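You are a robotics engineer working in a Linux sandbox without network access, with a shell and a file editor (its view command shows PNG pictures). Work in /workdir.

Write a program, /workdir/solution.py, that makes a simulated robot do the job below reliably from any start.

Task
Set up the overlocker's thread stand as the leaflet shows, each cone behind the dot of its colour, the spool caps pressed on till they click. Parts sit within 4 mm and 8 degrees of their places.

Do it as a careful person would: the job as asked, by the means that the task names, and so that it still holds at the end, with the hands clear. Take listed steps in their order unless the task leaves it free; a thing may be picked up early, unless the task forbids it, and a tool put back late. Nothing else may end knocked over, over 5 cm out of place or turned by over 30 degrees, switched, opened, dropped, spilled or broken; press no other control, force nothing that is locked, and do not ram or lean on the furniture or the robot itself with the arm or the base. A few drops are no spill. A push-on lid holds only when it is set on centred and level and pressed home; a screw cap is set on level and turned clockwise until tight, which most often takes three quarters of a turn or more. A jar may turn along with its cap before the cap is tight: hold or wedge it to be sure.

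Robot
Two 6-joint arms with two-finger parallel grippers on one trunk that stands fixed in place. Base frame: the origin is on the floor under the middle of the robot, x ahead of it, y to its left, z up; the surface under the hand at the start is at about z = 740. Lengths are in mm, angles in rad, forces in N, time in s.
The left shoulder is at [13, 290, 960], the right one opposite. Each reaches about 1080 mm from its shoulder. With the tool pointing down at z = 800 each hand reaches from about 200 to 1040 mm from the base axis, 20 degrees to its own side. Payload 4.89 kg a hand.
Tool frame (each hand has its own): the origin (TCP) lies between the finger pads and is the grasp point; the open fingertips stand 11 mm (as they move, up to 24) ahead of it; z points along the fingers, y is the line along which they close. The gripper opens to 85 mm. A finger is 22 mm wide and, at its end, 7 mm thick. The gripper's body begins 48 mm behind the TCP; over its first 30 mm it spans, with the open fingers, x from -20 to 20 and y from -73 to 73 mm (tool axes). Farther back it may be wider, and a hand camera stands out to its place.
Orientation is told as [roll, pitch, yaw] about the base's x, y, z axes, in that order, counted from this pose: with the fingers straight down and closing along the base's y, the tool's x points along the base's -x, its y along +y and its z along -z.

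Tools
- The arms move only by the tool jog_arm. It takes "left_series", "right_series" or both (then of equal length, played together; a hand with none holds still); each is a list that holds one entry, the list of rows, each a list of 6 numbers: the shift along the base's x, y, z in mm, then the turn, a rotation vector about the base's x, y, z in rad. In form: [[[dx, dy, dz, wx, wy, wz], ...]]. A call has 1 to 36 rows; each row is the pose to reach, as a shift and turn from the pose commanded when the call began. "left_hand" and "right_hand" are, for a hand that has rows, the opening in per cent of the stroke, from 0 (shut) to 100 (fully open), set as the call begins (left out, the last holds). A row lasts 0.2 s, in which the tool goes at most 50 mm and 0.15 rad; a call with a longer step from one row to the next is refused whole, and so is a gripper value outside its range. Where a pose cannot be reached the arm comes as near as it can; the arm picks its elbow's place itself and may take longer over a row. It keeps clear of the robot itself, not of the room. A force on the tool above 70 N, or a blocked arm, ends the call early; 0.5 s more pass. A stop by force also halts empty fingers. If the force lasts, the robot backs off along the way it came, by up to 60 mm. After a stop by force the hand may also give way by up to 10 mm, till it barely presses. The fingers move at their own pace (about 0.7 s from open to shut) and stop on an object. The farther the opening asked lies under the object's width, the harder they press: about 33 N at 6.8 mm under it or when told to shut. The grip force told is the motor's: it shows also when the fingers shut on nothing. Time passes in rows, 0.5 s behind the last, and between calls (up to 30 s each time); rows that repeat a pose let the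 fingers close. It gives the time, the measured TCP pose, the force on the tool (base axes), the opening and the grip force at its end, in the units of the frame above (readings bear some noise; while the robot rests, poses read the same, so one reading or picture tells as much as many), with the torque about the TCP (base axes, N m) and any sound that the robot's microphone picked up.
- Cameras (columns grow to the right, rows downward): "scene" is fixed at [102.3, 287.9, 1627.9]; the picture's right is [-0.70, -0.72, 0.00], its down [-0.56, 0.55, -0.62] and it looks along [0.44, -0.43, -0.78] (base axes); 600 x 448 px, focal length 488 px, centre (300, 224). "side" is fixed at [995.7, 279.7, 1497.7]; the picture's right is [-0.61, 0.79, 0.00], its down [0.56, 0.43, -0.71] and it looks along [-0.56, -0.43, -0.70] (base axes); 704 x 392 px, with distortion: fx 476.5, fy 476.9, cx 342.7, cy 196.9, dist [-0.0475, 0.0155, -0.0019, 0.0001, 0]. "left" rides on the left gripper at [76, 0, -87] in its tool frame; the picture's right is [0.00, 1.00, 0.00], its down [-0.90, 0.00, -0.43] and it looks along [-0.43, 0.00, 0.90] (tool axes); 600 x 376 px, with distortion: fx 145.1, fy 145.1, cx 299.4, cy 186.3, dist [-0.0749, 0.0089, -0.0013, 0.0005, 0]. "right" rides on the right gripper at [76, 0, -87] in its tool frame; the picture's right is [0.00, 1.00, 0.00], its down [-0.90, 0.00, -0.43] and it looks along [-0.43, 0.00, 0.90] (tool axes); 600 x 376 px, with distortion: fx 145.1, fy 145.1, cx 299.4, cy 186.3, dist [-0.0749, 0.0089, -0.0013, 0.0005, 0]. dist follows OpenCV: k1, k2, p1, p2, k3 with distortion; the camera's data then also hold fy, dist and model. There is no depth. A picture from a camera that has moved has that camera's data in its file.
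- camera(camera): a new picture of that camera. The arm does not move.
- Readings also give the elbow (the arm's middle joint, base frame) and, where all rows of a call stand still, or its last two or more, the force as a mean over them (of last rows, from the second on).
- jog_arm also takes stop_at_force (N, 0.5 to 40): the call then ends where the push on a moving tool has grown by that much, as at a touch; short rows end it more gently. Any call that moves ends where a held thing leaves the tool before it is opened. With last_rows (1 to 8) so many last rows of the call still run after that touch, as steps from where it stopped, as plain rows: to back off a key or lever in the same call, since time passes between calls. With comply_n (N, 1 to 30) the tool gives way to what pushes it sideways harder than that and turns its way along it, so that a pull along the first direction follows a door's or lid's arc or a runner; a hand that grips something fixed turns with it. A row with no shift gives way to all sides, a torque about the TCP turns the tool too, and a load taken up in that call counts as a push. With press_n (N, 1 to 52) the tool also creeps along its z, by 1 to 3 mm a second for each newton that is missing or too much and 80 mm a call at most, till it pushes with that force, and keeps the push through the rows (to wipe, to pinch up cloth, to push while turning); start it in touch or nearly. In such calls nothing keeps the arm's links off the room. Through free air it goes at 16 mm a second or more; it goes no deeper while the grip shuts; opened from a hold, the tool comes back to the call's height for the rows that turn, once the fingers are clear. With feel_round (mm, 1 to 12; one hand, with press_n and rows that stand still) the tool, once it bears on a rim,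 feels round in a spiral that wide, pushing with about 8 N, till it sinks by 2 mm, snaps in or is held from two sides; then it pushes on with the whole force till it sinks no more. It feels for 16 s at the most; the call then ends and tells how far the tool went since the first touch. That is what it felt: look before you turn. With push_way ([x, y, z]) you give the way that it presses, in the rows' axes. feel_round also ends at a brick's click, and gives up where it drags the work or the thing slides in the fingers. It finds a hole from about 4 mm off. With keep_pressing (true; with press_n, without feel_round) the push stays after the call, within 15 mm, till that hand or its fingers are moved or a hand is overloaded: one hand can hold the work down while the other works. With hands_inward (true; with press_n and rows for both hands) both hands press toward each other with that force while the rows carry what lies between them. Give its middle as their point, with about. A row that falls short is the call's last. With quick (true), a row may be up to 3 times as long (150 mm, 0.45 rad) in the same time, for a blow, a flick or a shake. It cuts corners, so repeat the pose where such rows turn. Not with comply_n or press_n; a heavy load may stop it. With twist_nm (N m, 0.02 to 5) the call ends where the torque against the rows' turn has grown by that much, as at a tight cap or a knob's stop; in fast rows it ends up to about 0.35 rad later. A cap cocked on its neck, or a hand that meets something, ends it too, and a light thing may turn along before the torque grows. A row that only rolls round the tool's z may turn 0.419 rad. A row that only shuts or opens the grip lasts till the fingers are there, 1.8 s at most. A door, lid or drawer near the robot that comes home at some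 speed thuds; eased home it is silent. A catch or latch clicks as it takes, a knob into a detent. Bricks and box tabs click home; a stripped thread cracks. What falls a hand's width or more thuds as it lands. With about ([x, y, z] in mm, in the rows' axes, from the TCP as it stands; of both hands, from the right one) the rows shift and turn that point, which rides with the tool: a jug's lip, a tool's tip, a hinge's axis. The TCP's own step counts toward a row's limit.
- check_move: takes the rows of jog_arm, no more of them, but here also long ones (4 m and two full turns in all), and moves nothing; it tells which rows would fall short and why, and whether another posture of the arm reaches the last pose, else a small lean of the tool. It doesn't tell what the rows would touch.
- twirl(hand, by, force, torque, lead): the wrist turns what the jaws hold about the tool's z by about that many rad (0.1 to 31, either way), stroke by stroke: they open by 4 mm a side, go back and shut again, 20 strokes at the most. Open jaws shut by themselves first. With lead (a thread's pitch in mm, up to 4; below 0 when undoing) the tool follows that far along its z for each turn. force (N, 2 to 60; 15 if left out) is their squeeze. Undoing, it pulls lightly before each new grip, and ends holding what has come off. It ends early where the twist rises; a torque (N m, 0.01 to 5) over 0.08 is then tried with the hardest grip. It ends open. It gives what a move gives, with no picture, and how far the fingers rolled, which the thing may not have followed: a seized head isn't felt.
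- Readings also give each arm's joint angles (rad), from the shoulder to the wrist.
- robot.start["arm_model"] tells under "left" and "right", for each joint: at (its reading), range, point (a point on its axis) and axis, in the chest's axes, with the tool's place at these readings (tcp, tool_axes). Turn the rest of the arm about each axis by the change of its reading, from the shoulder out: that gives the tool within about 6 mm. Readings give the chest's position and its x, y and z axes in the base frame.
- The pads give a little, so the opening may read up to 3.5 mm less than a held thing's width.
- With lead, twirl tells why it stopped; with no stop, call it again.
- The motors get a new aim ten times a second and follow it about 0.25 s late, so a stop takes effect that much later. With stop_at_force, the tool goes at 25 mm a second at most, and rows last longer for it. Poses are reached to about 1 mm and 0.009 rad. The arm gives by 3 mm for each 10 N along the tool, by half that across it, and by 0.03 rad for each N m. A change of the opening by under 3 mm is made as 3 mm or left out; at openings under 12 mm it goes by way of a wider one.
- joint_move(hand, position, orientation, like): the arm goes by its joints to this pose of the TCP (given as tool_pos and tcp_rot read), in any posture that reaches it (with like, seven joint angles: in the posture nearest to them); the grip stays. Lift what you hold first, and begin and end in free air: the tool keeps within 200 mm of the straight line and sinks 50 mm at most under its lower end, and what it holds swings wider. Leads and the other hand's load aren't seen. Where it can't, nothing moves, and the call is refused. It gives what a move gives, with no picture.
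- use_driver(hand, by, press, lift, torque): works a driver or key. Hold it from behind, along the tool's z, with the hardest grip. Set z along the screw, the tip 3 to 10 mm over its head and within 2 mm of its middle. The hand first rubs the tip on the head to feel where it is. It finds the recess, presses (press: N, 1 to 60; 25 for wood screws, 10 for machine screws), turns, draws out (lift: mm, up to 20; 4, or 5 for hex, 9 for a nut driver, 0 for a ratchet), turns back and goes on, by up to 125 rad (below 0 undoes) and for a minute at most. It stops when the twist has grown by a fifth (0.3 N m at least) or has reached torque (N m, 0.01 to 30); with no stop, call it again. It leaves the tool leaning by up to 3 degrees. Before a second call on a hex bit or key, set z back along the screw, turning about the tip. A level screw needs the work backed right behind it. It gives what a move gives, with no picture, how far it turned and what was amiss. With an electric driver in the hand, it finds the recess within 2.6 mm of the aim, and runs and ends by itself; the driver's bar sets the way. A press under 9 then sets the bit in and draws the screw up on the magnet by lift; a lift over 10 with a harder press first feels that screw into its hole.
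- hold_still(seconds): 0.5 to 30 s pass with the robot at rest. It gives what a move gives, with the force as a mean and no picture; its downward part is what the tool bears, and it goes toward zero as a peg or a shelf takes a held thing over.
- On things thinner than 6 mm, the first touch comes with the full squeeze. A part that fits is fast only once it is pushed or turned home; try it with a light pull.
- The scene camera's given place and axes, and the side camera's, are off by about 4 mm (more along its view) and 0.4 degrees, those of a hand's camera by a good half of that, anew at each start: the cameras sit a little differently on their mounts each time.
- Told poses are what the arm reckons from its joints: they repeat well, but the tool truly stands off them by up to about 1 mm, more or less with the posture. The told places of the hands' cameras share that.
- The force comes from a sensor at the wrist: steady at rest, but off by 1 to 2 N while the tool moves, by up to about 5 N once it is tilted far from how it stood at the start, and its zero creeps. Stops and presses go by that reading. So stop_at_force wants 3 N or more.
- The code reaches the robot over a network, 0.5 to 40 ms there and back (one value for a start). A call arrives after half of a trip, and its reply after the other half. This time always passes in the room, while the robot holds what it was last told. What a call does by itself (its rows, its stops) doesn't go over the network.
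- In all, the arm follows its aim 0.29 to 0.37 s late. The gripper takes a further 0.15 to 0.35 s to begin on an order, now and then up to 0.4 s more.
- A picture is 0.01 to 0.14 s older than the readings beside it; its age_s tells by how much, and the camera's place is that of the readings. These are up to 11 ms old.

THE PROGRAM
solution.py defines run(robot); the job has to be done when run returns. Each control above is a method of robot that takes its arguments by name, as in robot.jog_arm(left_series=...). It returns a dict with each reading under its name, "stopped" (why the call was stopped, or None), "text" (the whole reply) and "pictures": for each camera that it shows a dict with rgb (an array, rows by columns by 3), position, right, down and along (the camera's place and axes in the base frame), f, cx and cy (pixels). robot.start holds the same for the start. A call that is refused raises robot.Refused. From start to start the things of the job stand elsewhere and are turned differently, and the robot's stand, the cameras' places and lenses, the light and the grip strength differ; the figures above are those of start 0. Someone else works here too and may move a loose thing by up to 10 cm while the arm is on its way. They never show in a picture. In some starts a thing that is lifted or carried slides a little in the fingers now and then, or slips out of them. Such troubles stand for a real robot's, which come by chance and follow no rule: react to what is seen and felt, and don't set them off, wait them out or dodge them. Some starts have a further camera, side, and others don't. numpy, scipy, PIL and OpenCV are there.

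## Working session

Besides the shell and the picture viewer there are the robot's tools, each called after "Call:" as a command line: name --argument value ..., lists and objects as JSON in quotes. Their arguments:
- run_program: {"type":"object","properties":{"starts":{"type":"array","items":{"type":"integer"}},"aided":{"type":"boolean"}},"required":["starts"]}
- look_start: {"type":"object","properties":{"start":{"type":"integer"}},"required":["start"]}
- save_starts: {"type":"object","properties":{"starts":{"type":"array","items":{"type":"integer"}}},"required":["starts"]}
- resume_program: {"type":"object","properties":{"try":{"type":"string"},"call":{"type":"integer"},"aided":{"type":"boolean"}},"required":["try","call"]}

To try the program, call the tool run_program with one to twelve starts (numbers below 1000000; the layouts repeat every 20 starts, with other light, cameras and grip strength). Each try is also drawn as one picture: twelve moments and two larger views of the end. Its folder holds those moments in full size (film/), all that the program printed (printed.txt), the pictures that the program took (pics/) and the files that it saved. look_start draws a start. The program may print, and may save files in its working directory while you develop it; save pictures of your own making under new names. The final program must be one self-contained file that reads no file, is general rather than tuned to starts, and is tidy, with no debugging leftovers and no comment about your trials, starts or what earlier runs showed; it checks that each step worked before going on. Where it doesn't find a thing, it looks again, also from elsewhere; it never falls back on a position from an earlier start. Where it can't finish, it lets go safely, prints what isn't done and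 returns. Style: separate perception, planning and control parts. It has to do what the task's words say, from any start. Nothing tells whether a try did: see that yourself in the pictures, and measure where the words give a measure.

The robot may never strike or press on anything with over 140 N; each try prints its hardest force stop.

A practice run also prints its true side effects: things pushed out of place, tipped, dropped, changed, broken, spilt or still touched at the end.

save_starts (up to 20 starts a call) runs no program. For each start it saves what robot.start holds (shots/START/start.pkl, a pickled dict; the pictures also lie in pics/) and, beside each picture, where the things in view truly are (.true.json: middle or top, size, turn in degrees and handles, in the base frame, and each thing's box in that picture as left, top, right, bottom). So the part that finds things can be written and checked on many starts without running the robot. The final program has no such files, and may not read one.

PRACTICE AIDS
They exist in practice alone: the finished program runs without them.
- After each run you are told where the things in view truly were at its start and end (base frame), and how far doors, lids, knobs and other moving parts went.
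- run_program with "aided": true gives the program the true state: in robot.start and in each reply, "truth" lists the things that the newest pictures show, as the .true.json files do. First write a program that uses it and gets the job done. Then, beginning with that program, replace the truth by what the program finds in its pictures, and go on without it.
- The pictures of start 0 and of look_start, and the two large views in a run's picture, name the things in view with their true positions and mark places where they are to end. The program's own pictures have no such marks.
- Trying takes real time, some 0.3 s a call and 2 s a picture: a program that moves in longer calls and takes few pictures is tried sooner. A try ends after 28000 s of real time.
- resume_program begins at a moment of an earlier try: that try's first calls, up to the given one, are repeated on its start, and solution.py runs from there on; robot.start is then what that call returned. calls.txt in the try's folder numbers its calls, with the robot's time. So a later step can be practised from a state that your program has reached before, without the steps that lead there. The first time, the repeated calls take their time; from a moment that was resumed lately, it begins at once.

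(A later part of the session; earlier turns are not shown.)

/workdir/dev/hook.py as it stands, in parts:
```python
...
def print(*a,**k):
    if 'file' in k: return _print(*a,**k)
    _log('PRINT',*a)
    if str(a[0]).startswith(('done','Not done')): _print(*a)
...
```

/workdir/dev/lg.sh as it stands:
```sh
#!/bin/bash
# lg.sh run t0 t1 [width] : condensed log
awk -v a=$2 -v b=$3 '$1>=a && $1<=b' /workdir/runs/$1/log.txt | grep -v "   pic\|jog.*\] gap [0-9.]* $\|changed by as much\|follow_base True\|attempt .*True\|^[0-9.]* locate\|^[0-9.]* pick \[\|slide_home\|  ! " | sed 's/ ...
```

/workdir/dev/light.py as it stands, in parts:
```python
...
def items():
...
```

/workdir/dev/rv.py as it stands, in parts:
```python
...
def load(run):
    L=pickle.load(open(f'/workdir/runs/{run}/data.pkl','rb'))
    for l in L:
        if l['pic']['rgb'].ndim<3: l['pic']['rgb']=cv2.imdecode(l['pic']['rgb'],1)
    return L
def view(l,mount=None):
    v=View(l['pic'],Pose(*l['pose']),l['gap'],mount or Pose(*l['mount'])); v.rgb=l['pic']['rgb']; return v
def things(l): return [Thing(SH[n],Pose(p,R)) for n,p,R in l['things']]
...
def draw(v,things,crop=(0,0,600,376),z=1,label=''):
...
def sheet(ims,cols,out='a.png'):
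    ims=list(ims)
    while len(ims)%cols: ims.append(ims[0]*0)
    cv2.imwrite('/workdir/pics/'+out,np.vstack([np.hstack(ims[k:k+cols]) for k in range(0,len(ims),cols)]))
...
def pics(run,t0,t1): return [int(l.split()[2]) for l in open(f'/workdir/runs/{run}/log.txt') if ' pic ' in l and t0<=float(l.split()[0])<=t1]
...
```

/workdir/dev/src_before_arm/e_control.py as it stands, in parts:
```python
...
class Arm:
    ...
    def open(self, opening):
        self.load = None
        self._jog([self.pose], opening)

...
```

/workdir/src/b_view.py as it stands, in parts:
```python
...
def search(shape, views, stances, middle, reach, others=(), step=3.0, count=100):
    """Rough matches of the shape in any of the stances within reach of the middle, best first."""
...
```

```bash
cd /workdir; grep -v "jog\|pic " runs/051_start2023/log.txt | cut -c1-230 | sed -n 1,150p
```

```text
4.6 look_for_base [] -> base@[493.5 -41.6 764.4] ax[  0   0 100] s0.83 (err [-1.5 -1.6  3.4] tilt 0) cpu1.7
58.7 calibrate [base@[493.5 -41.6 764.4] ax[  0   0 100] s0.83 (err [-1.5 -1.6  3.4] tilt 0), [View, View, View, View]] -> [base@[494.6 -39.7 762.3] ax[  0   0 100] s0.92 (err [-0.4  0.3  1.3] tilt 0), P[-0.   0.1  1.2] z[  0   0 
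58.7 read_dots  -> [blue, red, green, yellow] cpu0.0
84.6 calibrate [base@[494.6 -39.7 762.3] ax[  0   0 100] s0.92 (err [-0.4  0.3  1.3] tilt 0), [View, View, View, View]] -> [base@[495.2 -41.4 762. ] ax[  0   0 100] s0.91 (err [ 0.2 -1.4  1. ] tilt 0), P[0.2 1.8 0.9] z[  0   0 100
84.6 read_dots  -> [blue, red, green, yellow] cpu0.0
84.6   stock rack@[545.5 233.5 757.7] ax[  0   0 100] s0.68
84.6   stock mast@[545.6 143.8 824.3] ax[  0   0 100] s0.64 (err [ 0.6 -1.2  0.3] tilt 0)
84.6   stock spindle@[545.4 188.8 796.9] ax[  0   0 100] s0.50 (err [ 0.4 -1.2 -0.1] tilt 0)
84.6   stock spindle@[545.4 233.5 796.7] ax[  0   0 100] s0.53 (err [ 0.4 -1.5 -0.3] tilt 0)
84.6   stock spindle@[545.2 278.3 796.9] ax[  0   0 100] s0.55 (err [ 0.2 -1.7 -0.1] tilt 0)
84.6   stock spindle@[545.4 323.2 796.9] ax[  0   0 100] s0.56 (err [ 0.4 -1.8 -0.1] tilt 0)
84.6   stock blue cone@[330.7 241.8 783.8] ax[  0   0 100] s0.67 (err [ 0.7 -1.2  1.8] tilt 0)
84.6   stock red cone@[445.8 158.5 783.2] ax[  0   0 100] s0.75 (err [ 0.8 -1.5  1.2] tilt 0)
84.6   stock green cone@[470.7 247.6 782.7] ax[  0   0 100] s0.70 (err [ 0.7 -1.4  0.7] tilt 0)
84.6   stock yellow cone@[345.6 168.7 783.9] ax[  0   0 100] s0.80 (err [ 0.6 -1.3  1.9] tilt 0)
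84.6   stock thread guide@[383.5  17.6 759.5] ax[  0   0 100] s0.62 (err [ 0.5 -1.4  0.5] tilt 0)
84.6   stock cone holder@[ 395.2 -398.5  763.9] ax[  0   0 100] s0.77 (err [-0.8  0.5  1.9] tilt 0)
84.6   stock cone holder@[ 368.1 -246.4  764. ] ax[  0   0 100] s0.73 (err [0.1 0.6 2. ] tilt 0)
84.6   stock cone holder@[ 289.9 -306.4  764.1] ax[  0   0 100] s0.72 (err [-0.1  0.6  2.1] tilt 0)
84.6   stock cone holder@[ 548.7 -389.5  763.5] ax[  0   0 100] s0.67 (err [-0.3 -0.5  1.5] tilt 0)
84.6   stock spool cap@[ 559.6 -319.9  760.2] ax[  0   0 100] s0.67 (err [ 59.6 -79.9   0.2] tilt 0)
84.6   stock spool cap@[ 500.  -300.3  760.7] ax[  0   0 100] s0.67 (err [  0.  -60.3   0.7] tilt 0)
84.6   stock spool cap@[ 559.4 -260.7  760.9] ax[  0   0 100] s0.65 (err [ 59.4 -20.7   0.9] tilt 0)
84.6   stock spool cap@[ 499.8 -240.6  761.1] ax[  0   0 100] s0.62 (err [-0.2 -0.6  1.1] tilt 0)
84.6   stock mat@[445.2 -41.3 745.5] ax[  0   0 100] s0.83
84.6 locate [spindle] -> spindle@[545.4 323.2 796.9] ax[  0   0 100] s0.56 (err [ 0.4 -1.8 -0.1] tilt 0) cpu0.0
117.7 measure [spindle@[545.5 323.6 797.7] ax[  0   0 100] s0.91 (err [ 0.5 -1.4  0.7] tilt 0), [View], 4] -> True cpu0.0
117.7 to_seat  -> Plan lean 0.00 above True w 10 give 3.5 spot None cpu0.1
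120.5 measure [spindle@[545.5 323.6 797.7] ax[  0   0 100] s0.91 (err [ 0.5 -1.4  0.7] tilt 0), [View, View], 1.50] -> True cpu0.0
123.8 measure [spindle@[545.5 323.6 797.7] ax[  0   0 100] s0.91 (err [ 0.5 -1.4  0.7] tilt 0), [View, View, View], 1.50] -> True cpu0.0
126.8 pick [spindle@[545.5 323.6 797.7] ax[  0   0 100] s0.91 (err [  0.5  -1.4 -30.3] tilt 0), Plan lean 0.00 above True w 10 give 3.5 spot None, View] -> None cpu0.2
135.7 measure_load [View, spindle@[ 487.7 -137.6  842. ] ax[  0  -1 100] s0.00 (err [ 0.7 -1.6  1. ] tilt 0)] -> spindle@[ 487.6 -137.6  841.5] ax[  0  -1 100] s0.51 (err [ 0.6 -1.6  0.5] tilt 0) cpu0.0
135.7 follow_base True base@[494.7 -41.6 762.3] ax[  0   0 100] s0.93 (err [-0.3 -1.6  1.3] tilt 0)
142.7 slide_home [spindle at -96 mm along the base, 756.23] -> True cpu0.0
142.7   short -0.9 spindle@[ 486.9 -138.   803.3] ax[  1  -1 100] s0.00 (err [-0.1 -1.   0.3] tilt 1)
145.4 check_seated [spindle at -96 mm along the base] -> True cpu0.1
145.4 attempt [spindle at -96 mm along the base] -> True cpu0.8
145.4 locate [spindle] -> spindle@[545.2 278.3 796.9] ax[  0   0 100] s0.55 (err [ 0.2 -1.7 -0.1] tilt 0) cpu0.0
150.7 measure [spindle@[545.3 278.8 797.7] ax[  0   0 100] s0.92 (err [ 0.3 -1.2  0.7] tilt 0), [View], 4] -> True cpu0.0
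150.7 to_seat  -> Plan lean 0.00 above True w 10 give 3.5 spot None cpu0.1
153.5 measure [spindle@[545.3 278.8 797.7] ax[  0   0 100] s0.92 (err [ 0.3 -1.2  0.7] tilt 0), [View, View], 1.50] -> True cpu0.0
156.8 measure [spindle@[545.3 278.8 797.7] ax[  0   0 100] s0.92 (err [ 0.3 -1.2  0.7] tilt 0), [View, View, View], 1.50] -> True cpu0.0
160.0 pick [spindle@[545.3 278.8 797.7] ax[  0   0 100] s0.92 (err [  0.3  -1.2 -30.3] tilt 0), Plan lean 0.00 above True w 10 give 3.5 spot None, View] -> None cpu0.2
163.1   ! attempt the spindle slipped out of the fingers
163.1 PRINT spindle at -32 mm along the base: the spindle slipped out of the fingers
176.4 follow_base True base@[495.6 -41.4 762.4] ax[  0   0 100] s0.87 (err [ 0.6 -1.4  1.4] tilt 0)
176.4 find_pushed  -> P[545.3 233.5 749.9] z[  0   0 100] y[  0 100   0] cpu1.2
176.4 find_strays  -> [spindle@[483.7 170.7 797.6] ax[  0   0 100] s0.42 (err [ 0.7 -1.3  0.6] tilt 0), spindle@[307.8 241.7 765.5] ax[ -4  98 -18] s0.28 (err [-175.2   69.7  -31.5] tilt 0), spindle@[304.5 247.5 755. ] ax[  5 100 
195.6 examine  -> spindle@[483.2 170.6 797. ] ax[  0   0 100] s0.58 (err [ 0.2 -1.4 -0. ] tilt 0) cpu0.3
195.6 locate [spindle] -> spindle@[483.2 170.6 797. ] ax[  0   0 100] s0.58 (err [ 0.2 -1.4 -0. ] tilt 0) cpu8.8
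198.7 measure [spindle@[483.2 170.6 797. ] ax[  0   0 100] s0.58 (err [ 0.2 -1.4 -0. ] tilt 0), [View], 4] -> True cpu0.0
198.7 to_seat  -> Plan lean 0.00 above True w 10 give 3.5 spot None cpu0.1
202.3 measure [spindle@[483.2 170.6 797. ] ax[  0   0 100] s0.58 (err [ 0.2 -1.4 -0. ] tilt 0), [View, View], 1.50] -> True cpu0.0
205.5 measure [spindle@[483.2 170.6 797. ] ax[  0   0 100] s0.58 (err [ 0.2 -1.4 -0. ] tilt 0), [View, View, View], 1.50] -> True cpu0.0
208.3 pick [spindle@[483.2 170.6 797. ] ax[  0   0 100] s0.58 (err [  0.2  -0.4 -16. ] tilt 0), Plan lean 0.00 above True w 10 give 3.5 spot None, View] -> None cpu0.2
213.2 measure_load [View, spindle@[487.5 -73.  842.4] ax[  0  -1 100] s0.00 (err [ 0.5 -1.   0.4] tilt 1)] -> spindle@[487.5 -73.  842.8] ax[  1  -1 100] s0.50 (err [ 0.5 -1.   0.8] tilt 1) cpu0.0
213.2 follow_base True base@[494.8 -41.6 762.2] ax[  0   0 100] s0.91 (err [-0.2 -1.6  1.2] tilt 0)
217.1 slide_home [spindle at -32 mm along the base, 756.23] -> True cpu0.0
217.1   short -0.7 spindle@[486.9 -73.9 803.6] ax[  0   0 100] s0.00 (err [-0.1 -0.9  0.6] tilt 1)
220.0 check_seated [spindle at -32 mm along the base] -> True cpu0.1
220.0 attempt [spindle at -32 mm along the base] -> True cpu9.5
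220.0 locate [spindle] -> spindle@[545.2 233.5 796.9] ax[  0   0 100] s0.53 (err [ 0.2 -1.5 -0.1] tilt 0) cpu0.0
224.3 measure [spindle@[545.1 233.5 797.9] ax[  0   0 100] s0.93 (err [ 0.1 -1.5  0.9] tilt 0), [View], 4] -> True cpu0.0
224.3 to_seat  -> Plan lean 0.00 above True w 10 give 3.5 spot None cpu0.1
227.3 measure [spindle@[545.1 233.5 797.9] ax[  0   0 100] s0.93 (err [ 0.1 -1.5  0.9] tilt 0), [View, View], 1.50] -> True cpu0.0
232.1 measure [spindle@[545.1 233.5 797.9] ax[  0   0 100] s0.93 (err [ 0.1 -1.5  0.9] tilt 0), [View, View, View], 1.50] -> True cpu0.0
235.3 pick [spindle@[545.1 233.5 797.9] ax[  0   0 100] s0.93 (err [  1.1  -1.5 -30.1] tilt 0), Plan lean 0.00 above True w 10 give 3.5 spot None, View] -> None cpu0.3
240.5 measure_load [View, spindle@[487.   -9.7 842.3] ax[  0   0 100] s0.00 (err [ 0.   2.3 22.3] tilt 10)] -> spindle@[487.   -9.7 842.3] ax[  0   0 100] s0.00 (err [ 0.   2.3 22.3] tilt 10) cpu0.0
240.5 follow_base True base@[494.9 -41.5 762.2] ax[  0   0 100] s0.85 (err [-0.1 -1.5  1.2] tilt 0)
246.1 slide_home [spindle at +32 mm along the base, 756.24] -> True cpu0.0
246.1   short -10.2 spindle@[487.1 -10.7 794.1] ax[  0   0 100] s0.00 (err [  0.1  14.3 -20.9] tilt 27)
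251.3 check_seated [spindle at +32 mm along the base] -> True cpu0.1
251.3 attempt [spindle at +32 mm along the base] -> True cpu0.8
251.3 locate [spindle] -> spindle@[545.1 188.8 797.1] ax[  0   0 100] s0.50 (err [ 0.1 -1.2  0.1] tilt 0) cpu0.0
254.9 measure [spindle@[545.1 188.3 797.8] ax[  0   0 100] s0.92 (err [ 0.1 -1.7  0.8] tilt 0), [View], 4] -> True cpu0.0
254.9 to_seat  -> Plan lean 0.00 above True w 10 give 3.5 spot None cpu0.1
257.9 measure [spindle@[545.1 188.3 797.8] ax[  0   0 100] s0.92 (err [ 0.1 -1.7  0.8] tilt 0), [View, View], 1.50] -> True cpu0.0
261.1 measure [spindle@[545.1 188.3 797.8] ax[  0   0 100] s0.92 (err [ 0.1 -1.7  0.8] tilt 0), [View, View, View], 1.50] -> True cpu0.0
264.1 pick [spindle@[545.1 188.3 797.8] ax[  0   0 100] s0.92 (err [  0.1  -1.7 -31.2] tilt 0), Plan lean 0.00 above True w 10 give 3.5 spot None, View] -> None cpu0.2
269.1 measure_load [View, spindle@[486.9  53.9 842.4] ax[  1   1 100] s0.00 (err [-0.1 -2.1 -0.6] tilt 0)] -> spindle@[486.9  54.  842.1] ax[  1   1 100] s0.41 (err [-0.1 -2.  -0.9] tilt 0) cpu0.0
269.1 follow_base True base@[494.9 -41.4 762.2] ax[  0   0 100] s0.86 (err [-0.1 -1.4  1.2] tilt 0)
274.5 slide_home [spindle at +96 mm along the base, 756.27] -> True cpu0.0
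274.5   short -1.8 spindle@[486.9  54.5 802.5] ax[  0  -1 100] s0.00 (err [-0.1 -1.5 -0.5] tilt 0)
277.6 check_seated [spindle at +96 mm along the base] -> True cpu0.1
277.6 attempt [spindle at +96 mm along the base] -> True cpu0.7
277.6 locate [cone holder] -> cone holder@[ 395.2 -398.5  763.9] ax[  0   0 100] s0.77 (err [-0.8  0.5  1.9] tilt 0) cpu0.0
288.1 measure [cone holder@[ 395.3 -398.3  763.3] ax[  0   0 100] s0.87 (err [-0.7  0.7  1.3] tilt 0), [View], 4] -> True cpu0.1
288.1 to_seat  -> Plan lean 0.00 above True w 22 give 3.5 spot None cpu0.1
291.0 measure [cone holder@[ 395.5 -398.3  763.2] ax[  0   0 100] s0.83 (err [-0.5  0.7  1.2] tilt 0), [View, View], 1.50] -> True cpu0.1
293.5 measure [cone holder@[ 395.4 -398.3  763.2] ax[  0   0 100] s0.74 (err [-0.6  0.7  1.2] tilt 0), [View, View, View], 1.50] -> True cpu0.2
297.4 pick [cone holder@[ 395.4 -398.3  763.2] ax[  0   0 100] s0.74 (err [  0.4   0.7 -13.8] tilt 0), Plan lean 0.00 above True w 22 give 3.5 spot None, View] -> None cpu0.5
306.3 measure_load [View, cone holder@[487.3  55.  885.7] ax[  0   0 100] s0.00 (err [0.3 1.  1.7] tilt 0)] -> cone holder@[487.2  54.9 885.3] ax[  0   0 100] s0.50 (err [0.2 0.9 1.3] tilt 0) cpu0.0
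306.3 follow_base True base@[494.3 -39.9 762.2] ax[  0   0 100] s0.85 (err [-0.7  0.1  1.2] tilt 0)
312.6 slide_home [cone holder at +96 mm along the base, 774.27] -> True cpu0.0
312.6   short -0.2 cone holder@[487.2  56.4 787.1] ax[  0   0 100] s0.00 (err [0.2 0.4 1.1] tilt 0)
315.9 check_seated [cone holder at +96 mm along the base] -> True cpu0.1
315.9 attempt [cone holder at +96 mm along the base] -> True cpu1.2
315.9 locate [cone holder] -> cone holder@[ 548.7 -389.5  763.5] ax[  0   0 100] s0.67 (err [-0.3 -0.5  1.5] tilt 0) cpu0.0
321.6 measure [cone holder@[ 548.6 -388.7  763.2] ax[  0   0 100] s0.78 (err [-0.4  0.3  1.2] tilt 0), [View], 4] -> True cpu0.1
321.6 to_seat  -> Plan lean 0.00 above True w 22 give 3.5 spot None cpu0.1
324.5 measure [cone holder@[ 548.6 -388.6  763.5] ax[  0   0 100] s0.79 (err [-0.4  0.4  1.5] tilt 0), [View, View], 1.50] -> True cpu0.1
327.0 measure [cone holder@[ 548.6 -388.6  763.7] ax[  0   0 100] s0.76 (err [-0.4  0.4  1.7] tilt 0), [View, View, View], 1.50] -> True cpu0.2
330.9 pick [cone holder@[ 548.6 -388.6  763.7] ax[  0   0 100] s0.76 (err [  0.6   0.4 -13.3] tilt 0), Plan lean 0.00 above True w 22 give 3.5 spot None, View] -> None cpu0.5
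338.3 measure_load [View, cone holder@[486.3  -7.4 885.1] ax[  0  -1 100] s0.00 (err [0.3 0.6 2.1] tilt 0)] -> cone holder@[486.2  -7.4 885.2] ax[  0  -1 100] s0.50 (err [0.2 0.6 2.2] tilt 0) cpu0.0
338.3 follow_base True base@[494.8 -39.5 762.2] ax[  0   0 100] s0.86 (err [-0.2  0.5  1.2] tilt 0)
345.8 slide_home [cone holder at +32 mm along the base, 774.23] -> True cpu0.0
345.8   short 11.6 cone holder@[487.3  -6.9 798.8] ax[  0   0 100] s0.00 (err [-0.7  0.1  0.8] tilt 7)
348.7 check_seated [cone holder at +32 mm along the base] -> True cpu0.1
348.7 attempt [cone holder at +32 mm along the base] -> True cpu1.1
348.7 locate [cone holder] -> cone holder@[ 289.9 -306.4  764.1] ax[  0   0 100] s0.72 (err [-0.1  0.6  2.1] tilt 0) cpu0.0
353.6 measure [cone holder@[ 289.5 -306.2  763.3] ax[  0   0 100] s0.82 (err [-0.5  0.8  1.3] tilt 0), [View], 4] -> True cpu0.1
353.6    check right hand would fall short: row 4, 5 (row 4: the arm would meet the robot's body; short by 44.0 mm and 0.0 rad; no clear posture reaches the last pose from here; it does with the tool turned by [0.0, -0.262, 0.0] r
353.6    check right hand would fall short: row 4, 5 (row 4: the arm would meet the robot's body; short by 44.0 mm and 0.0 rad; no clear posture reaches the last pose from here; it does with the tool turned by [0.07, -0.262, 0.0] 
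353.6    check right hand would fall short: row 4, 5 (row 4: the arm would meet the robot's body; short by 45.0 mm and 0.0 rad; no clear posture reaches the last pose from here; it does with the tool turned by [-0.07, -0.244, 0.0]
353.6    check right hand would fall short: row 5, 6 (row 5: the arm would meet the robot's body; short by 44.0 mm and 0.0 rad; no clear posture reaches the last pose from here; it does with the tool turned by [0.122, -0.227, 0.0]
353.6 to_seat  -> Plan lean -0.20 above True w 22 give 3.5 spot None cpu0.1
356.6 measure [cone holder@[ 289.7 -306.2  763.3] ax[  0   0 100] s0.78 (err [-0.3  0.8  1.3] tilt 0), [View, View], 1.50] -> True cpu0.1
360.9 measure [cone holder@[ 289.7 -306.2  763.3] ax[  0   0 100] s0.75 (err [-0.3  0.8  1.3] tilt 0), [View, View, View], 1.50] -> True cpu0.2
364.5 pick [cone holder@[ 289.7 -306.2  763.3] ax[  0   0 100] s0.75 (err [ -0.3   0.8 -13.7] tilt 0), Plan lean -0.20 above True w 22 give 3.5 spot None, View] -> None cpu0.5
370.9 measure_load [View, cone holder@[486.9 -71.3 885. ] ax[  0   1 100] s0.00 (err [-0.1  0.7  0. ] tilt 0)] -> cone holder@[486.8 -71.2 886.4] ax[  0   1 100] s0.55 (err [-0.2  0.8  1.4] tilt 0) cpu0.0
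370.9 follow_base True base@[495.4 -39.5 762.2] ax[  0   0 100] s0.71 (err [0.4 0.5 1.2] tilt 0)
378.7 slide_home [cone holder at -32 mm along the base, 774.24] -> True cpu0.0
378.7   short 0.6 cone holder@[487.9 -71.4 787.8] ax[  0   0 100] s0.00 (err [-0.1  0.6  1.8] tilt 0)
381.8 check_seated [cone holder at -32 mm along the base] -> True cpu0.1
381.8 attempt [cone holder at -32 mm along the base] -> True cpu1.1
381.8 locate [cone holder] -> cone holder@[ 368.1 -246.4  764. ] ax[  0   0 100] s0.73 (err [0.1 0.6 2. ] tilt 0) cpu0.0
385.7 measure [cone holder@[ 367.4 -246.2  763.4] ax[  0   0 100] s0.59 (err [-0.6  0.8  1.4] tilt 0), [View], 4] -> True cpu0.1
385.7 to_seat  -> Plan lean 0.00 above True w 22 give 3.5 spot None cpu0.1
388.6 measure [cone holder@[ 367.5 -246.2  763.3] ax[  0   0 100] s0.75 (err [-0.5  0.8  1.3] tilt 0), [View, View], 1.50] -> True cpu0.1
391.3 measure [cone holder@[ 367.5 -246.2  763.2] ax[  0   0 100] s0.76 (err [-0.5  0.8  1.2] tilt 0), [View, View, View], 1.50] -> True cpu0.2
395.2 pick [cone holder@[ 367.5 -246.2  763.2] ax[  0   0 100] s0.76 (err [  0.5   0.8 -13.8] tilt 0), Plan lean 0.00 above True w 22 give 3.5 spot None, View] -> None cpu0.5
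400.0 measure_load [View, cone holder@[ 486.9 -135.7  885.1] ax[  0   0 100] s0.00 (err [-0.1  1.3  1.1] tilt 0)] -> cone holder@[ 486.8 -135.7  884.7] ax[  0   0 100] s0.53 (err [-0.2  1.3  0.7] tilt 0) cpu0.0
400.0 follow_base True base@[495.4 -39.5 762.2] ax[  0   0 100] s0.86 (err [0.4 0.5 1.2] tilt 0)
406.2 slide_home [cone holder at -96 mm along the base, 774.20] -> True cpu0.0
406.2   short -0.2 cone holder@[ 487.4 -135.1  787. ] ax[  0   0 100] s0.00 (err [-0.6  0.9  1. ] tilt 0)
409.3 check_seated [cone holder at -96 mm along the base] -> True cpu0.1
409.3 attempt [cone holder at -96 mm along the base] -> True cpu1.1
409.3 locate [blue cone] -> blue cone@[330.7 241.8 783.8] ax[  0   0 100] s0.67 (err [ 0.7 -1.2  1.8] tilt 0) cpu0.0
419.8 measure [blue cone@[330.1 241.5 782.5] ax[  0   0 100] s0.89 (err [ 0.1 -1.5  0.5] tilt 0), [View], 4] -> True cpu0.1
419.8 to_seat  -> Plan lean 0.00 above True w 40 give 3.5 spot None cpu0.1
422.7 measure [blue cone@[330.1 241.3 782.7] ax[  0   0 100] s0.84 (err [ 0.1 -1.7  0.7] tilt 0), [View, View], 1.50] -> True cpu0.2
427.2 measure [blue cone@[330.2 241.2 783. ] ax[  0   0 100] s0.81 (err [ 0.2 -1.8  1. ] tilt 0), [View, View, View], 1.50] -> True cpu0.2
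431.1 pick [blue cone@[330.2 241.2 783. ] ax[  0   0 100] s0.81 (err [  1.2  -1.8 -14. ] tilt 0), Plan lean 0.00 above True w 40 give 3.5 spot None, View] -> None cpu0.6
438.9 measure_load [View, blue cone@[ 487.4 -135.6  905.5] ax[  0   0 100] s0.00 (err [ 0.4 -1.6  1.5] tilt 0)] -> blue cone@[ 487.4 -135.7  905. ] ax[  0   0 100] s0.58 (err [ 0.4 -1.7  1. ] tilt 0) cpu0.0
438.9 follow_base True base@[494.7 -41.3 762.2] ax[  0   0 100] s0.81 (err [-0.3 -1.3  1.2] tilt 0)
445.0 slide_home [blue cone at -96 mm along the base, 778.23] -> True cpu0.0
445.0   short -0.5 blue cone@[ 486.5 -137.7  810.8] ax[  0  -1 100] s0.00 (err [ 0.5 -1.7  0.8] tilt 0)
448.1 check_seated [blue cone at -96 mm along the base] -> True cpu0.1
448.1 attempt [blue cone at -96 mm along the base] -> True cpu1.3
448.1 locate [red cone] -> red cone@[445.8 158.5 783.2] ax[  0   0 100] s0.75 (err [ 0.8 -1.5  1.2] tilt 0) cpu0.0
```

View /workdir/runs/051_start2023/film.png

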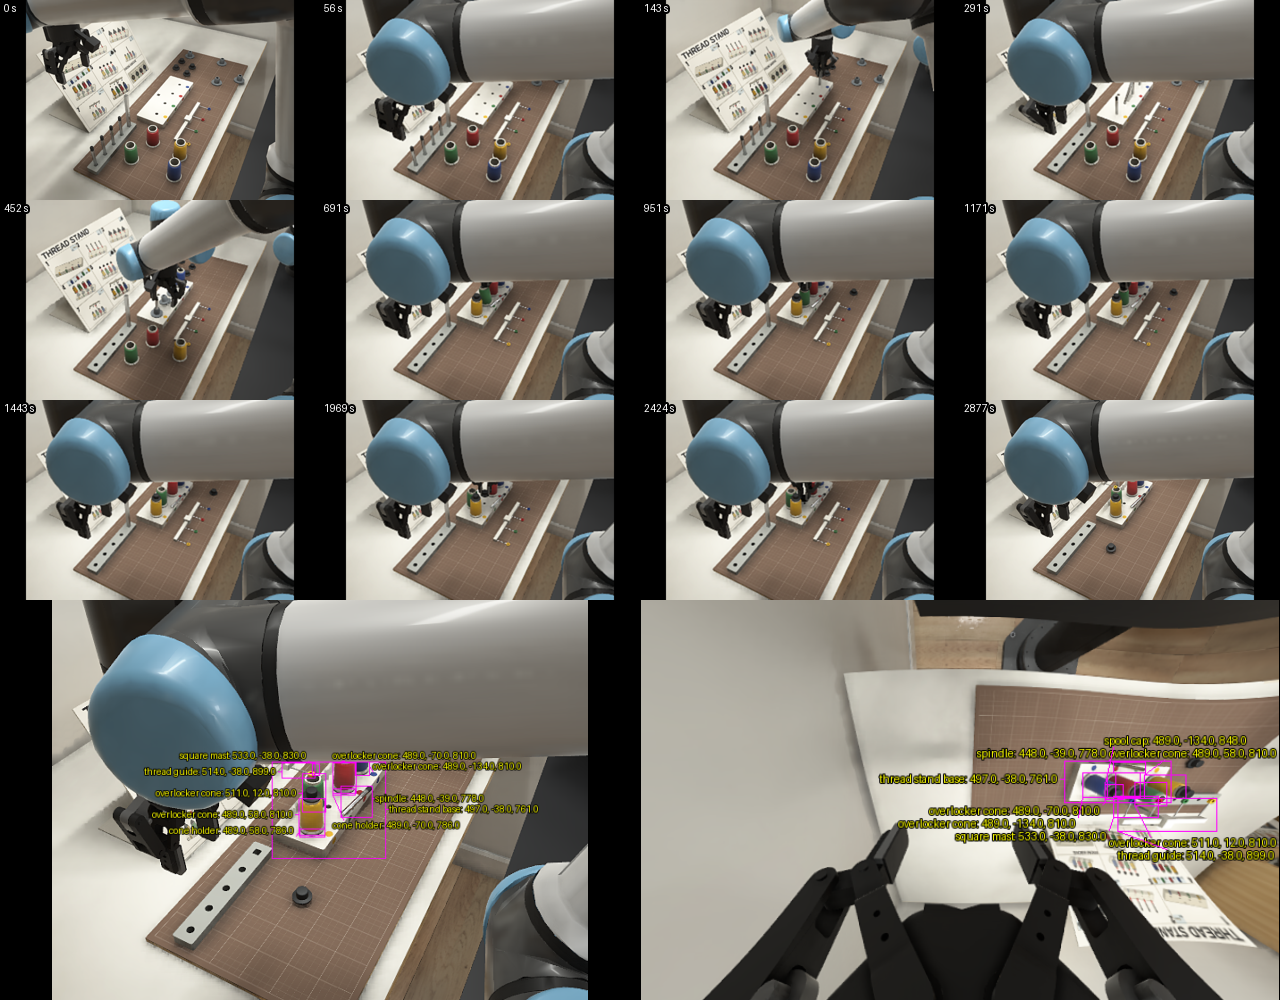

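```bash
cd /workdir; dev/lg.sh 051_start2023 232 252 260; dev/lg.sh 051_start2023 338 349 260; cat > tmp/v2023.py <<'E'
exec(open('/workdir/dev/rv.py').read())
run='051_start2023'
L=load(run); idx=pics(run,238,252)+pics(run,337,349); print(idx)
ims=[]
for i in idx:
    v=view(L[i]); T=things(L[i])
    ims+= [draw(v,[],(200,60,400,260),2.4,i)]
sheet(ims,4)
E
python tmp/v2023.py
```

```text
232.1 measure [spindle@[545.1 233.5 797.9] ax[0 0 100] s0.93 (err [0.1 -1.5 0.9] tilt 0)] -> True
240.5 measure_load [View, spindle@[487. -9.7 842.3] ax[0 0 100] s0.00 (err [0. 2.3 22.3] tilt 10)] -> spindle@[487. -9.7 842.3] ax[0 0 100] s0.00 (err [0. 2.3 22.3] tilt 10)
246.1 short -10.2 spindle@[487.1 -10.7 794.1] ax[0 0 100] s0.00 (err [0.1 14.3 -20.9] tilt 27)
251.3 check_seated [spindle at +32] -> True
338.3 measure_load [View, cone holder@[486.3 -7.4 885.1] ax[0 -1 100] s0.00 (err [0.3 0.6 2.1] tilt 0)] -> cone holder@[486.2 -7.4 885.2] ax[0 -1 100] s0.50 (err [0.2 0.6 2.2] tilt 0)
345.8 short 11.6 cone holder@[487.3 -6.9 798.8] ax[0 0 100] s0.00 (err [-0.7 0.1 0.8] tilt 7)
348.7 check_seated [cone holder at +32] -> True
[38, 39, 53, 54]
```

```bash
cd /workdir; awk '$1>=230 && $1<=252' runs/051_start2023/log.txt | cut -c1-250; awk '$1>=337 && $1<=349' runs/051_start2023/log.txt | cut -c1-250; awk '$1>=156 && $1<=166' runs/051_start2023/log.txt | cut -c1-250
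```

```text
232.1    jog l 12 [544.8, 233.6, 831.1] [0.002, 0.0, -1.569] F [-0.1, 0.0, 0.2] gap 27.3 
232.1    pic 37
232.1 measure [spindle@[545.1 233.5 797.9] ax[  0   0 100] s0.93 (err [ 0.1 -1.5  0.9] tilt 0), [View, View, View], 1.50] -> True cpu0.0
233.8    jog l 1 [544.8, 233.6, 831.0] [0.002, 0.0, -1.569] F [-0.2, -0.1, 0.2] gap 10.0 
235.3    jog l 4 [544.6, 233.7, 861.8] [0.002, 0.0, -1.569] F [0.1, -0.4, -1.1] gap 10.0 
235.3 pick [spindle@[545.1 233.5 797.9] ax[  0   0 100] s0.93 (err [  1.1  -1.5 -30.1] tilt 0), Plan lean 0.00 above True w 10 give 3.5 spot None, View] -> None cpu0.3
240.5    jog l 22 [487.2, -9.5, 875.5] [-0.005, -0.003, -1.569] F [0.2, 0.1, -0.2] gap 9.7 
240.5    pic 38
240.5 measure_load [View, spindle@[487.   -9.7 842.3] ax[  0   0 100] s0.00 (err [ 0.   2.3 22.3] tilt 10)] -> spindle@[487.   -9.7 842.3] ax[  0   0 100] s0.00 (err [ 0.   2.3 22.3] tilt 10) cpu0.0
240.5 follow_base True base@[494.9 -41.5 762.2] ax[  0   0 100] s0.85 (err [-0.1 -1.5  1.2] tilt 0)
242.2    jog l 4 [487.7, -11.5, 873.6] [0.003, -0.011, -1.576] F [-0.4, -4.3, 16.5] gap 10.0 
243.7    jog l 4 [487.3, -9.8, 865.4] [-0.002, 0.0, -1.578] F [0.1, -4.4, 16.7] gap 9.7 
246.1    jog l 8 [487.0, -10.6, 827.3] [0.003, 0.0, -1.572] F [0.5, -7.8, 15.2] gap 9.7 
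246.1 slide_home [spindle at +32 mm along the base, 756.24] -> True cpu0.0
246.1   short -10.2 spindle@[487.1 -10.7 794.1] ax[  0   0 100] s0.00 (err [  0.1  14.3 -20.9] tilt 27)
248.3    jog l 1 [486.8, -10.8, 827.5] [0.005, 0.0, -1.571] F [0.1, 0.4, 0.0] gap 26.7 
249.8    jog l 4 [486.0, -7.4, 889.3] [-0.003, 0.016, -1.571] F [0.4, -0.2, -0.4] gap 26.7 
251.3    jog l 4 [486.5, -10.9, 896.8] [0.005, 0.0, -1.571] F [0.4, 0.2, -0.6] gap 26.7 
251.3    pic 39
251.3 check_seated [spindle at +32 mm along the base] -> True cpu0.1
251.3 attempt [spindle at +32 mm along the base] -> True cpu0.8
251.3 locate [spindle] -> spindle@[545.1 188.8 797.1] ax[  0   0 100] s0.50 (err [ 0.1 -1.2  0.1] tilt 0) cpu0.0
338.3    jog r 33 [486.5, -7.8, 903.3] [-0.003, -0.002, 2.089] F [-0.5, 0.2, 0.6] gap 21.6 
338.3    pic 53
338.3 measure_load [View, cone holder@[486.3  -7.4 885.1] ax[  0  -1 100] s0.00 (err [0.3 0.6 2.1] tilt 0)] -> cone holder@[486.2  -7.4 885.2] ax[  0  -1 100] s0.50 (err [0.2 0.6 2.2] tilt 0) cpu0.0
338.3 follow_base True base@[494.8 -39.5 762.2] ax[  0   0 100] s0.86 (err [-0.2  0.5  1.2] tilt 0)
340.0    jog r 4 [487.2, -7.7, 893.8] [-0.003, 0.008, 2.089] F [-0.2, 0.5, 0.6] gap 21.6 
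343.6    jog r 20 [487.8, -7.4, 831.7] [-0.005, 0.007, 2.091] F [-0.4, 0.3, -0.1] gap 20.5 ["stopped in row 15 (right hand): the force on the tool changed by as much as was asked; the commanded pose now lies on the row's line, as far along as the too
345.8    jog r 11 [487.6, -7.1, 816.9] [0.003, 0.007, 2.091] F [-0.3, 0.3, 0.0] gap 20.5 ["stopped in row 9 (right hand): the force on the tool changed by as much as was asked; the commanded pose now lies on the row's line, as far along as the tool g
345.8 slide_home [cone holder at +32 mm along the base, 774.23] -> True cpu0.0
345.8   short 11.6 cone holder@[487.3  -6.9 798.8] ax[  0   0 100] s0.00 (err [-0.7  0.1  0.8] tilt 7)
347.2    jog r 1 [487.4, -8.0, 817.1] [0.003, 0.007, 2.091] F [-0.5, 0.5, -0.2] gap 43.5 
348.7    jog r 4 [487.1, -8.0, 897.5] [0.002, 0.007, 2.091] F [-0.6, 0.1, 0.0] gap 43.5 
348.7    pic 54
348.7 check_seated [cone holder at +32 mm along the base] -> True cpu0.1
348.7 attempt [cone holder at +32 mm along the base] -> True cpu1.1
348.7 locate [cone holder] -> cone holder@[ 289.9 -306.4  764.1] ax[  0   0 100] s0.72 (err [-0.1  0.6  2.1] tilt 0) cpu0.0
156.8    jog l 12 [545.6, 278.6, 831.4] [-0.002, 0.0, -1.571] F [0.5, -0.2, 0.5] gap 27.5 
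156.8    pic 23
156.8 measure [spindle@[545.3 278.8 797.7] ax[  0   0 100] s0.92 (err [ 0.3 -1.2  0.7] tilt 0), [View, View, View], 1.50] -> True cpu0.0
158.5    jog l 1 [545.6, 278.6, 831.4] [-0.002, 0.0, -1.571] F [0.4, 0.0, 0.5] gap 10.0 
160.0    jog l 4 [545.4, 278.8, 862.2] [-0.002, 0.0, -1.571] F [0.1, 0.4, -0.7] gap 10.0 
160.0 pick [spindle@[545.3 278.8 797.7] ax[  0   0 100] s0.92 (err [  0.3  -1.2 -30.3] tilt 0), Plan lean 0.00 above True w 10 give 3.5 spot None, View] -> None cpu0.2
163.1    jog l 28 [473.7, 118.1, 874.5] [-0.002, 0.002, -1.571] F [-0.4, 0.5, -0.2] gap 0.0 ['stopped in row 13 (left hand): the held thing left the tool; the commanded pose is now the measured one']
163.1   ! attempt the spindle slipped out of the fingers
163.1 PRINT spindle at -32 mm along the base: the spindle slipped out of the fingers
164.6    jog l 1 [473.5, 117.7, 874.4] [-0.002, 0.002, -1.571] F [-0.1, 0.4, -0.3] gap 45.1 
165.8    jog l 2 [473.4, 117.7, 900.3] [-0.002, 0.002, -1.571] F [-0.3, -0.9, -0.2] gap 45.1 
```

View /workdir/pics/a.png

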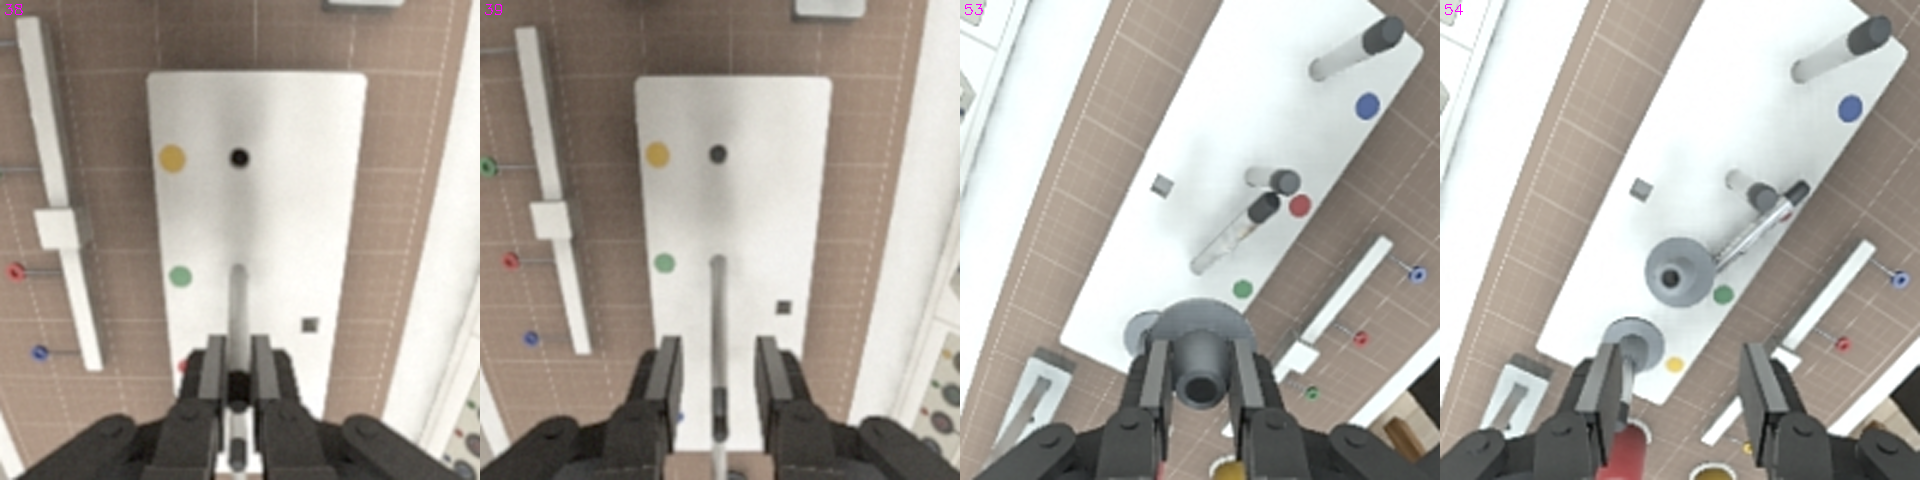

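```bash
cd /workdir; ls runs | sed 's/_start.*//' | uniq -c | tr '\n' ' '; du -sh runs; cat > tmp/seatstats.py <<'E'
import glob,re,collections,numpy as np,sys
np.set_printoptions(precision=1,suppress=True,linewidth=200)
S=collections.defaultdict(list); odd=[]
for f in sorted(glob.glob('/workdir/runs/0[2-9]*_start*/log.txt')):
    if int(f.split('/')[3][:3])<29: continue
    L=open(f).read().split('\n')
    for i,l in enumerate(L):
        if ' slide_home ' in l and '-> True' in l and 'short' in L[i+1]:
            name=l.split('[')[1].split(' at ')[0].split()[-1]; sh=float(L[i+1].split()[2])
            # jogs since the last follow_base
            j=i
            while j>0 and 'follow_base' not in L[j]: j-=1
            jogs=[x for x in L[j:i] if ' jog ' in x]
            k=j
            while k>0 and ' jog ' not in L[k]: k-=1
            F=lambda x: np.array(eval(x.split(' F ')[1].split(']')[0]+']'))
            free=[x for x in jogs if 'stopped' not in x]
            dF=max([np.linalg.norm(F(x)-F(L[k])) for x in free] or [0])
            touched='stopped' in jogs[-1]
            m=re.search(r'err \[(.*)\] tilt (\d+)',L[i+1]); e=np.array(m.group(1).split(),float) if m else np.full(3,np.nan)
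            S[name].append((sh,dF,touched,e[2]))
            if name!='cap' and (sh>3 or sh<-3.5 or dF>3 or not touched): odd.append((f.split('/')[3],l.split()[0],name,sh,round(dF,1),touched,e,m and m.group(2)))
for n,v in S.items():
    v=np.array(v,float); print(n,len(v),'short pct',np.percentile(v[:,0],[0,1,5,50,95,99,100]),'dF',np.percentile(v[:,1],[50,95,99,100]),'untouched',(v[:,2]==0).sum())
for o in odd: print(*o)
E
python tmp/seatstats.py
```

```text
      1 002       1 003       1 004       1 005       1 006       1 007       3 008      12 009       1 010       1 011       4 012       2 013       4 014       4 015       6 016       3 020       2 021       4 022      10 023      10 024       8 025       1 026       1 027       1 028       8 029       8 030      10 031       1 032       1 033      10 034       1 035      10 036       1 037       1 038       1 039       1 040       1 041       1 042      10 043       1 044       1 045       1 046       1 047       1 048       1 049      10 050       3 051 16G	runs
spindle 266 short pct [-10.2  -2.1  -1.7  -0.9   0.8   1.2   2.1] dF [ 0.8  1.6  2.  17.5] untouched 1
holder 269 short pct [-3.8 -3.6 -1.6 -0.1  0.9  2.  68. ] dF [0.8 1.6 2.2 2.4] untouched 0
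cone 267 short pct [-1.7 -1.2 -0.9 -0.1  1.1  4.6 11.8] dF [0.8 1.4 1.6 1.8] untouched 0
cap 275 short pct [-5.  -3.9 -2.8 -0.6  0.7  1.3  1.8] dF [ 0.9  1.5 24.5 25.7] untouched 4
mast 70 short pct [-4.1 -2.4 -1.2 -0.4  1.6  2.2  2.5] dF [ 0.8  1.4  7.3 19.9] untouched 0
guide 68 short pct [-2.8 -2.  -1.4 -0.1  0.8  1.8  3. ] dF [0.9 1.5 1.5 1.5] untouched 0
029_start408 1540.2 cone 3.4 1.4 True [0.  0.  3.6] 0
030_start412 864.3 cone 6.2 0.8 True [-0.3  1.1  6.9] 0
043_start606 644.9 cone 5.2 1.1 True [0.7 0.5 5.4] 0
046_start608 299.9 holder 68.0 1.2 True [ -0.    1.2 -10.2] 1
049_start606 637.3 cone 3.4 1.4 True [0.4 0.8 3.4] 0
049_start606 732.0 cone 4.3 0.9 True [ 0.5 -0.1  4.7] 0
050_start618 1034.5 mast -4.1 19.9 True [ 0.6  0.2 -3.4] 1
051_start2023 246.1 spindle -10.2 17.5 False [  0.1  14.3 -20.9] 27
051_start2023 345.8 holder 11.6 0.4 True [-0.7  0.1  0.8] 7
051_start2023 503.9 cone 11.8 1.5 True [ 0.3 -1.6  1.1] 1
051_start2038 431.7 cone 3.7 1.1 True [ 0.3 -0.6  4.7] 0
051_start619 429.8 holder -3.8 0.8 True [ 0.3 -1.2 -2.7] 0
051_start619 478.9 holder -3.6 1.3 True [ 0.1 -0.6 -2.5] 0
051_start619 559.8 holder -3.6 1.0 True [ 0.4 -0.7 -2.6] 0
051_start619 586.9 holder -3.8 0.5 True [-0.3 -1.  -2.7] 0
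```

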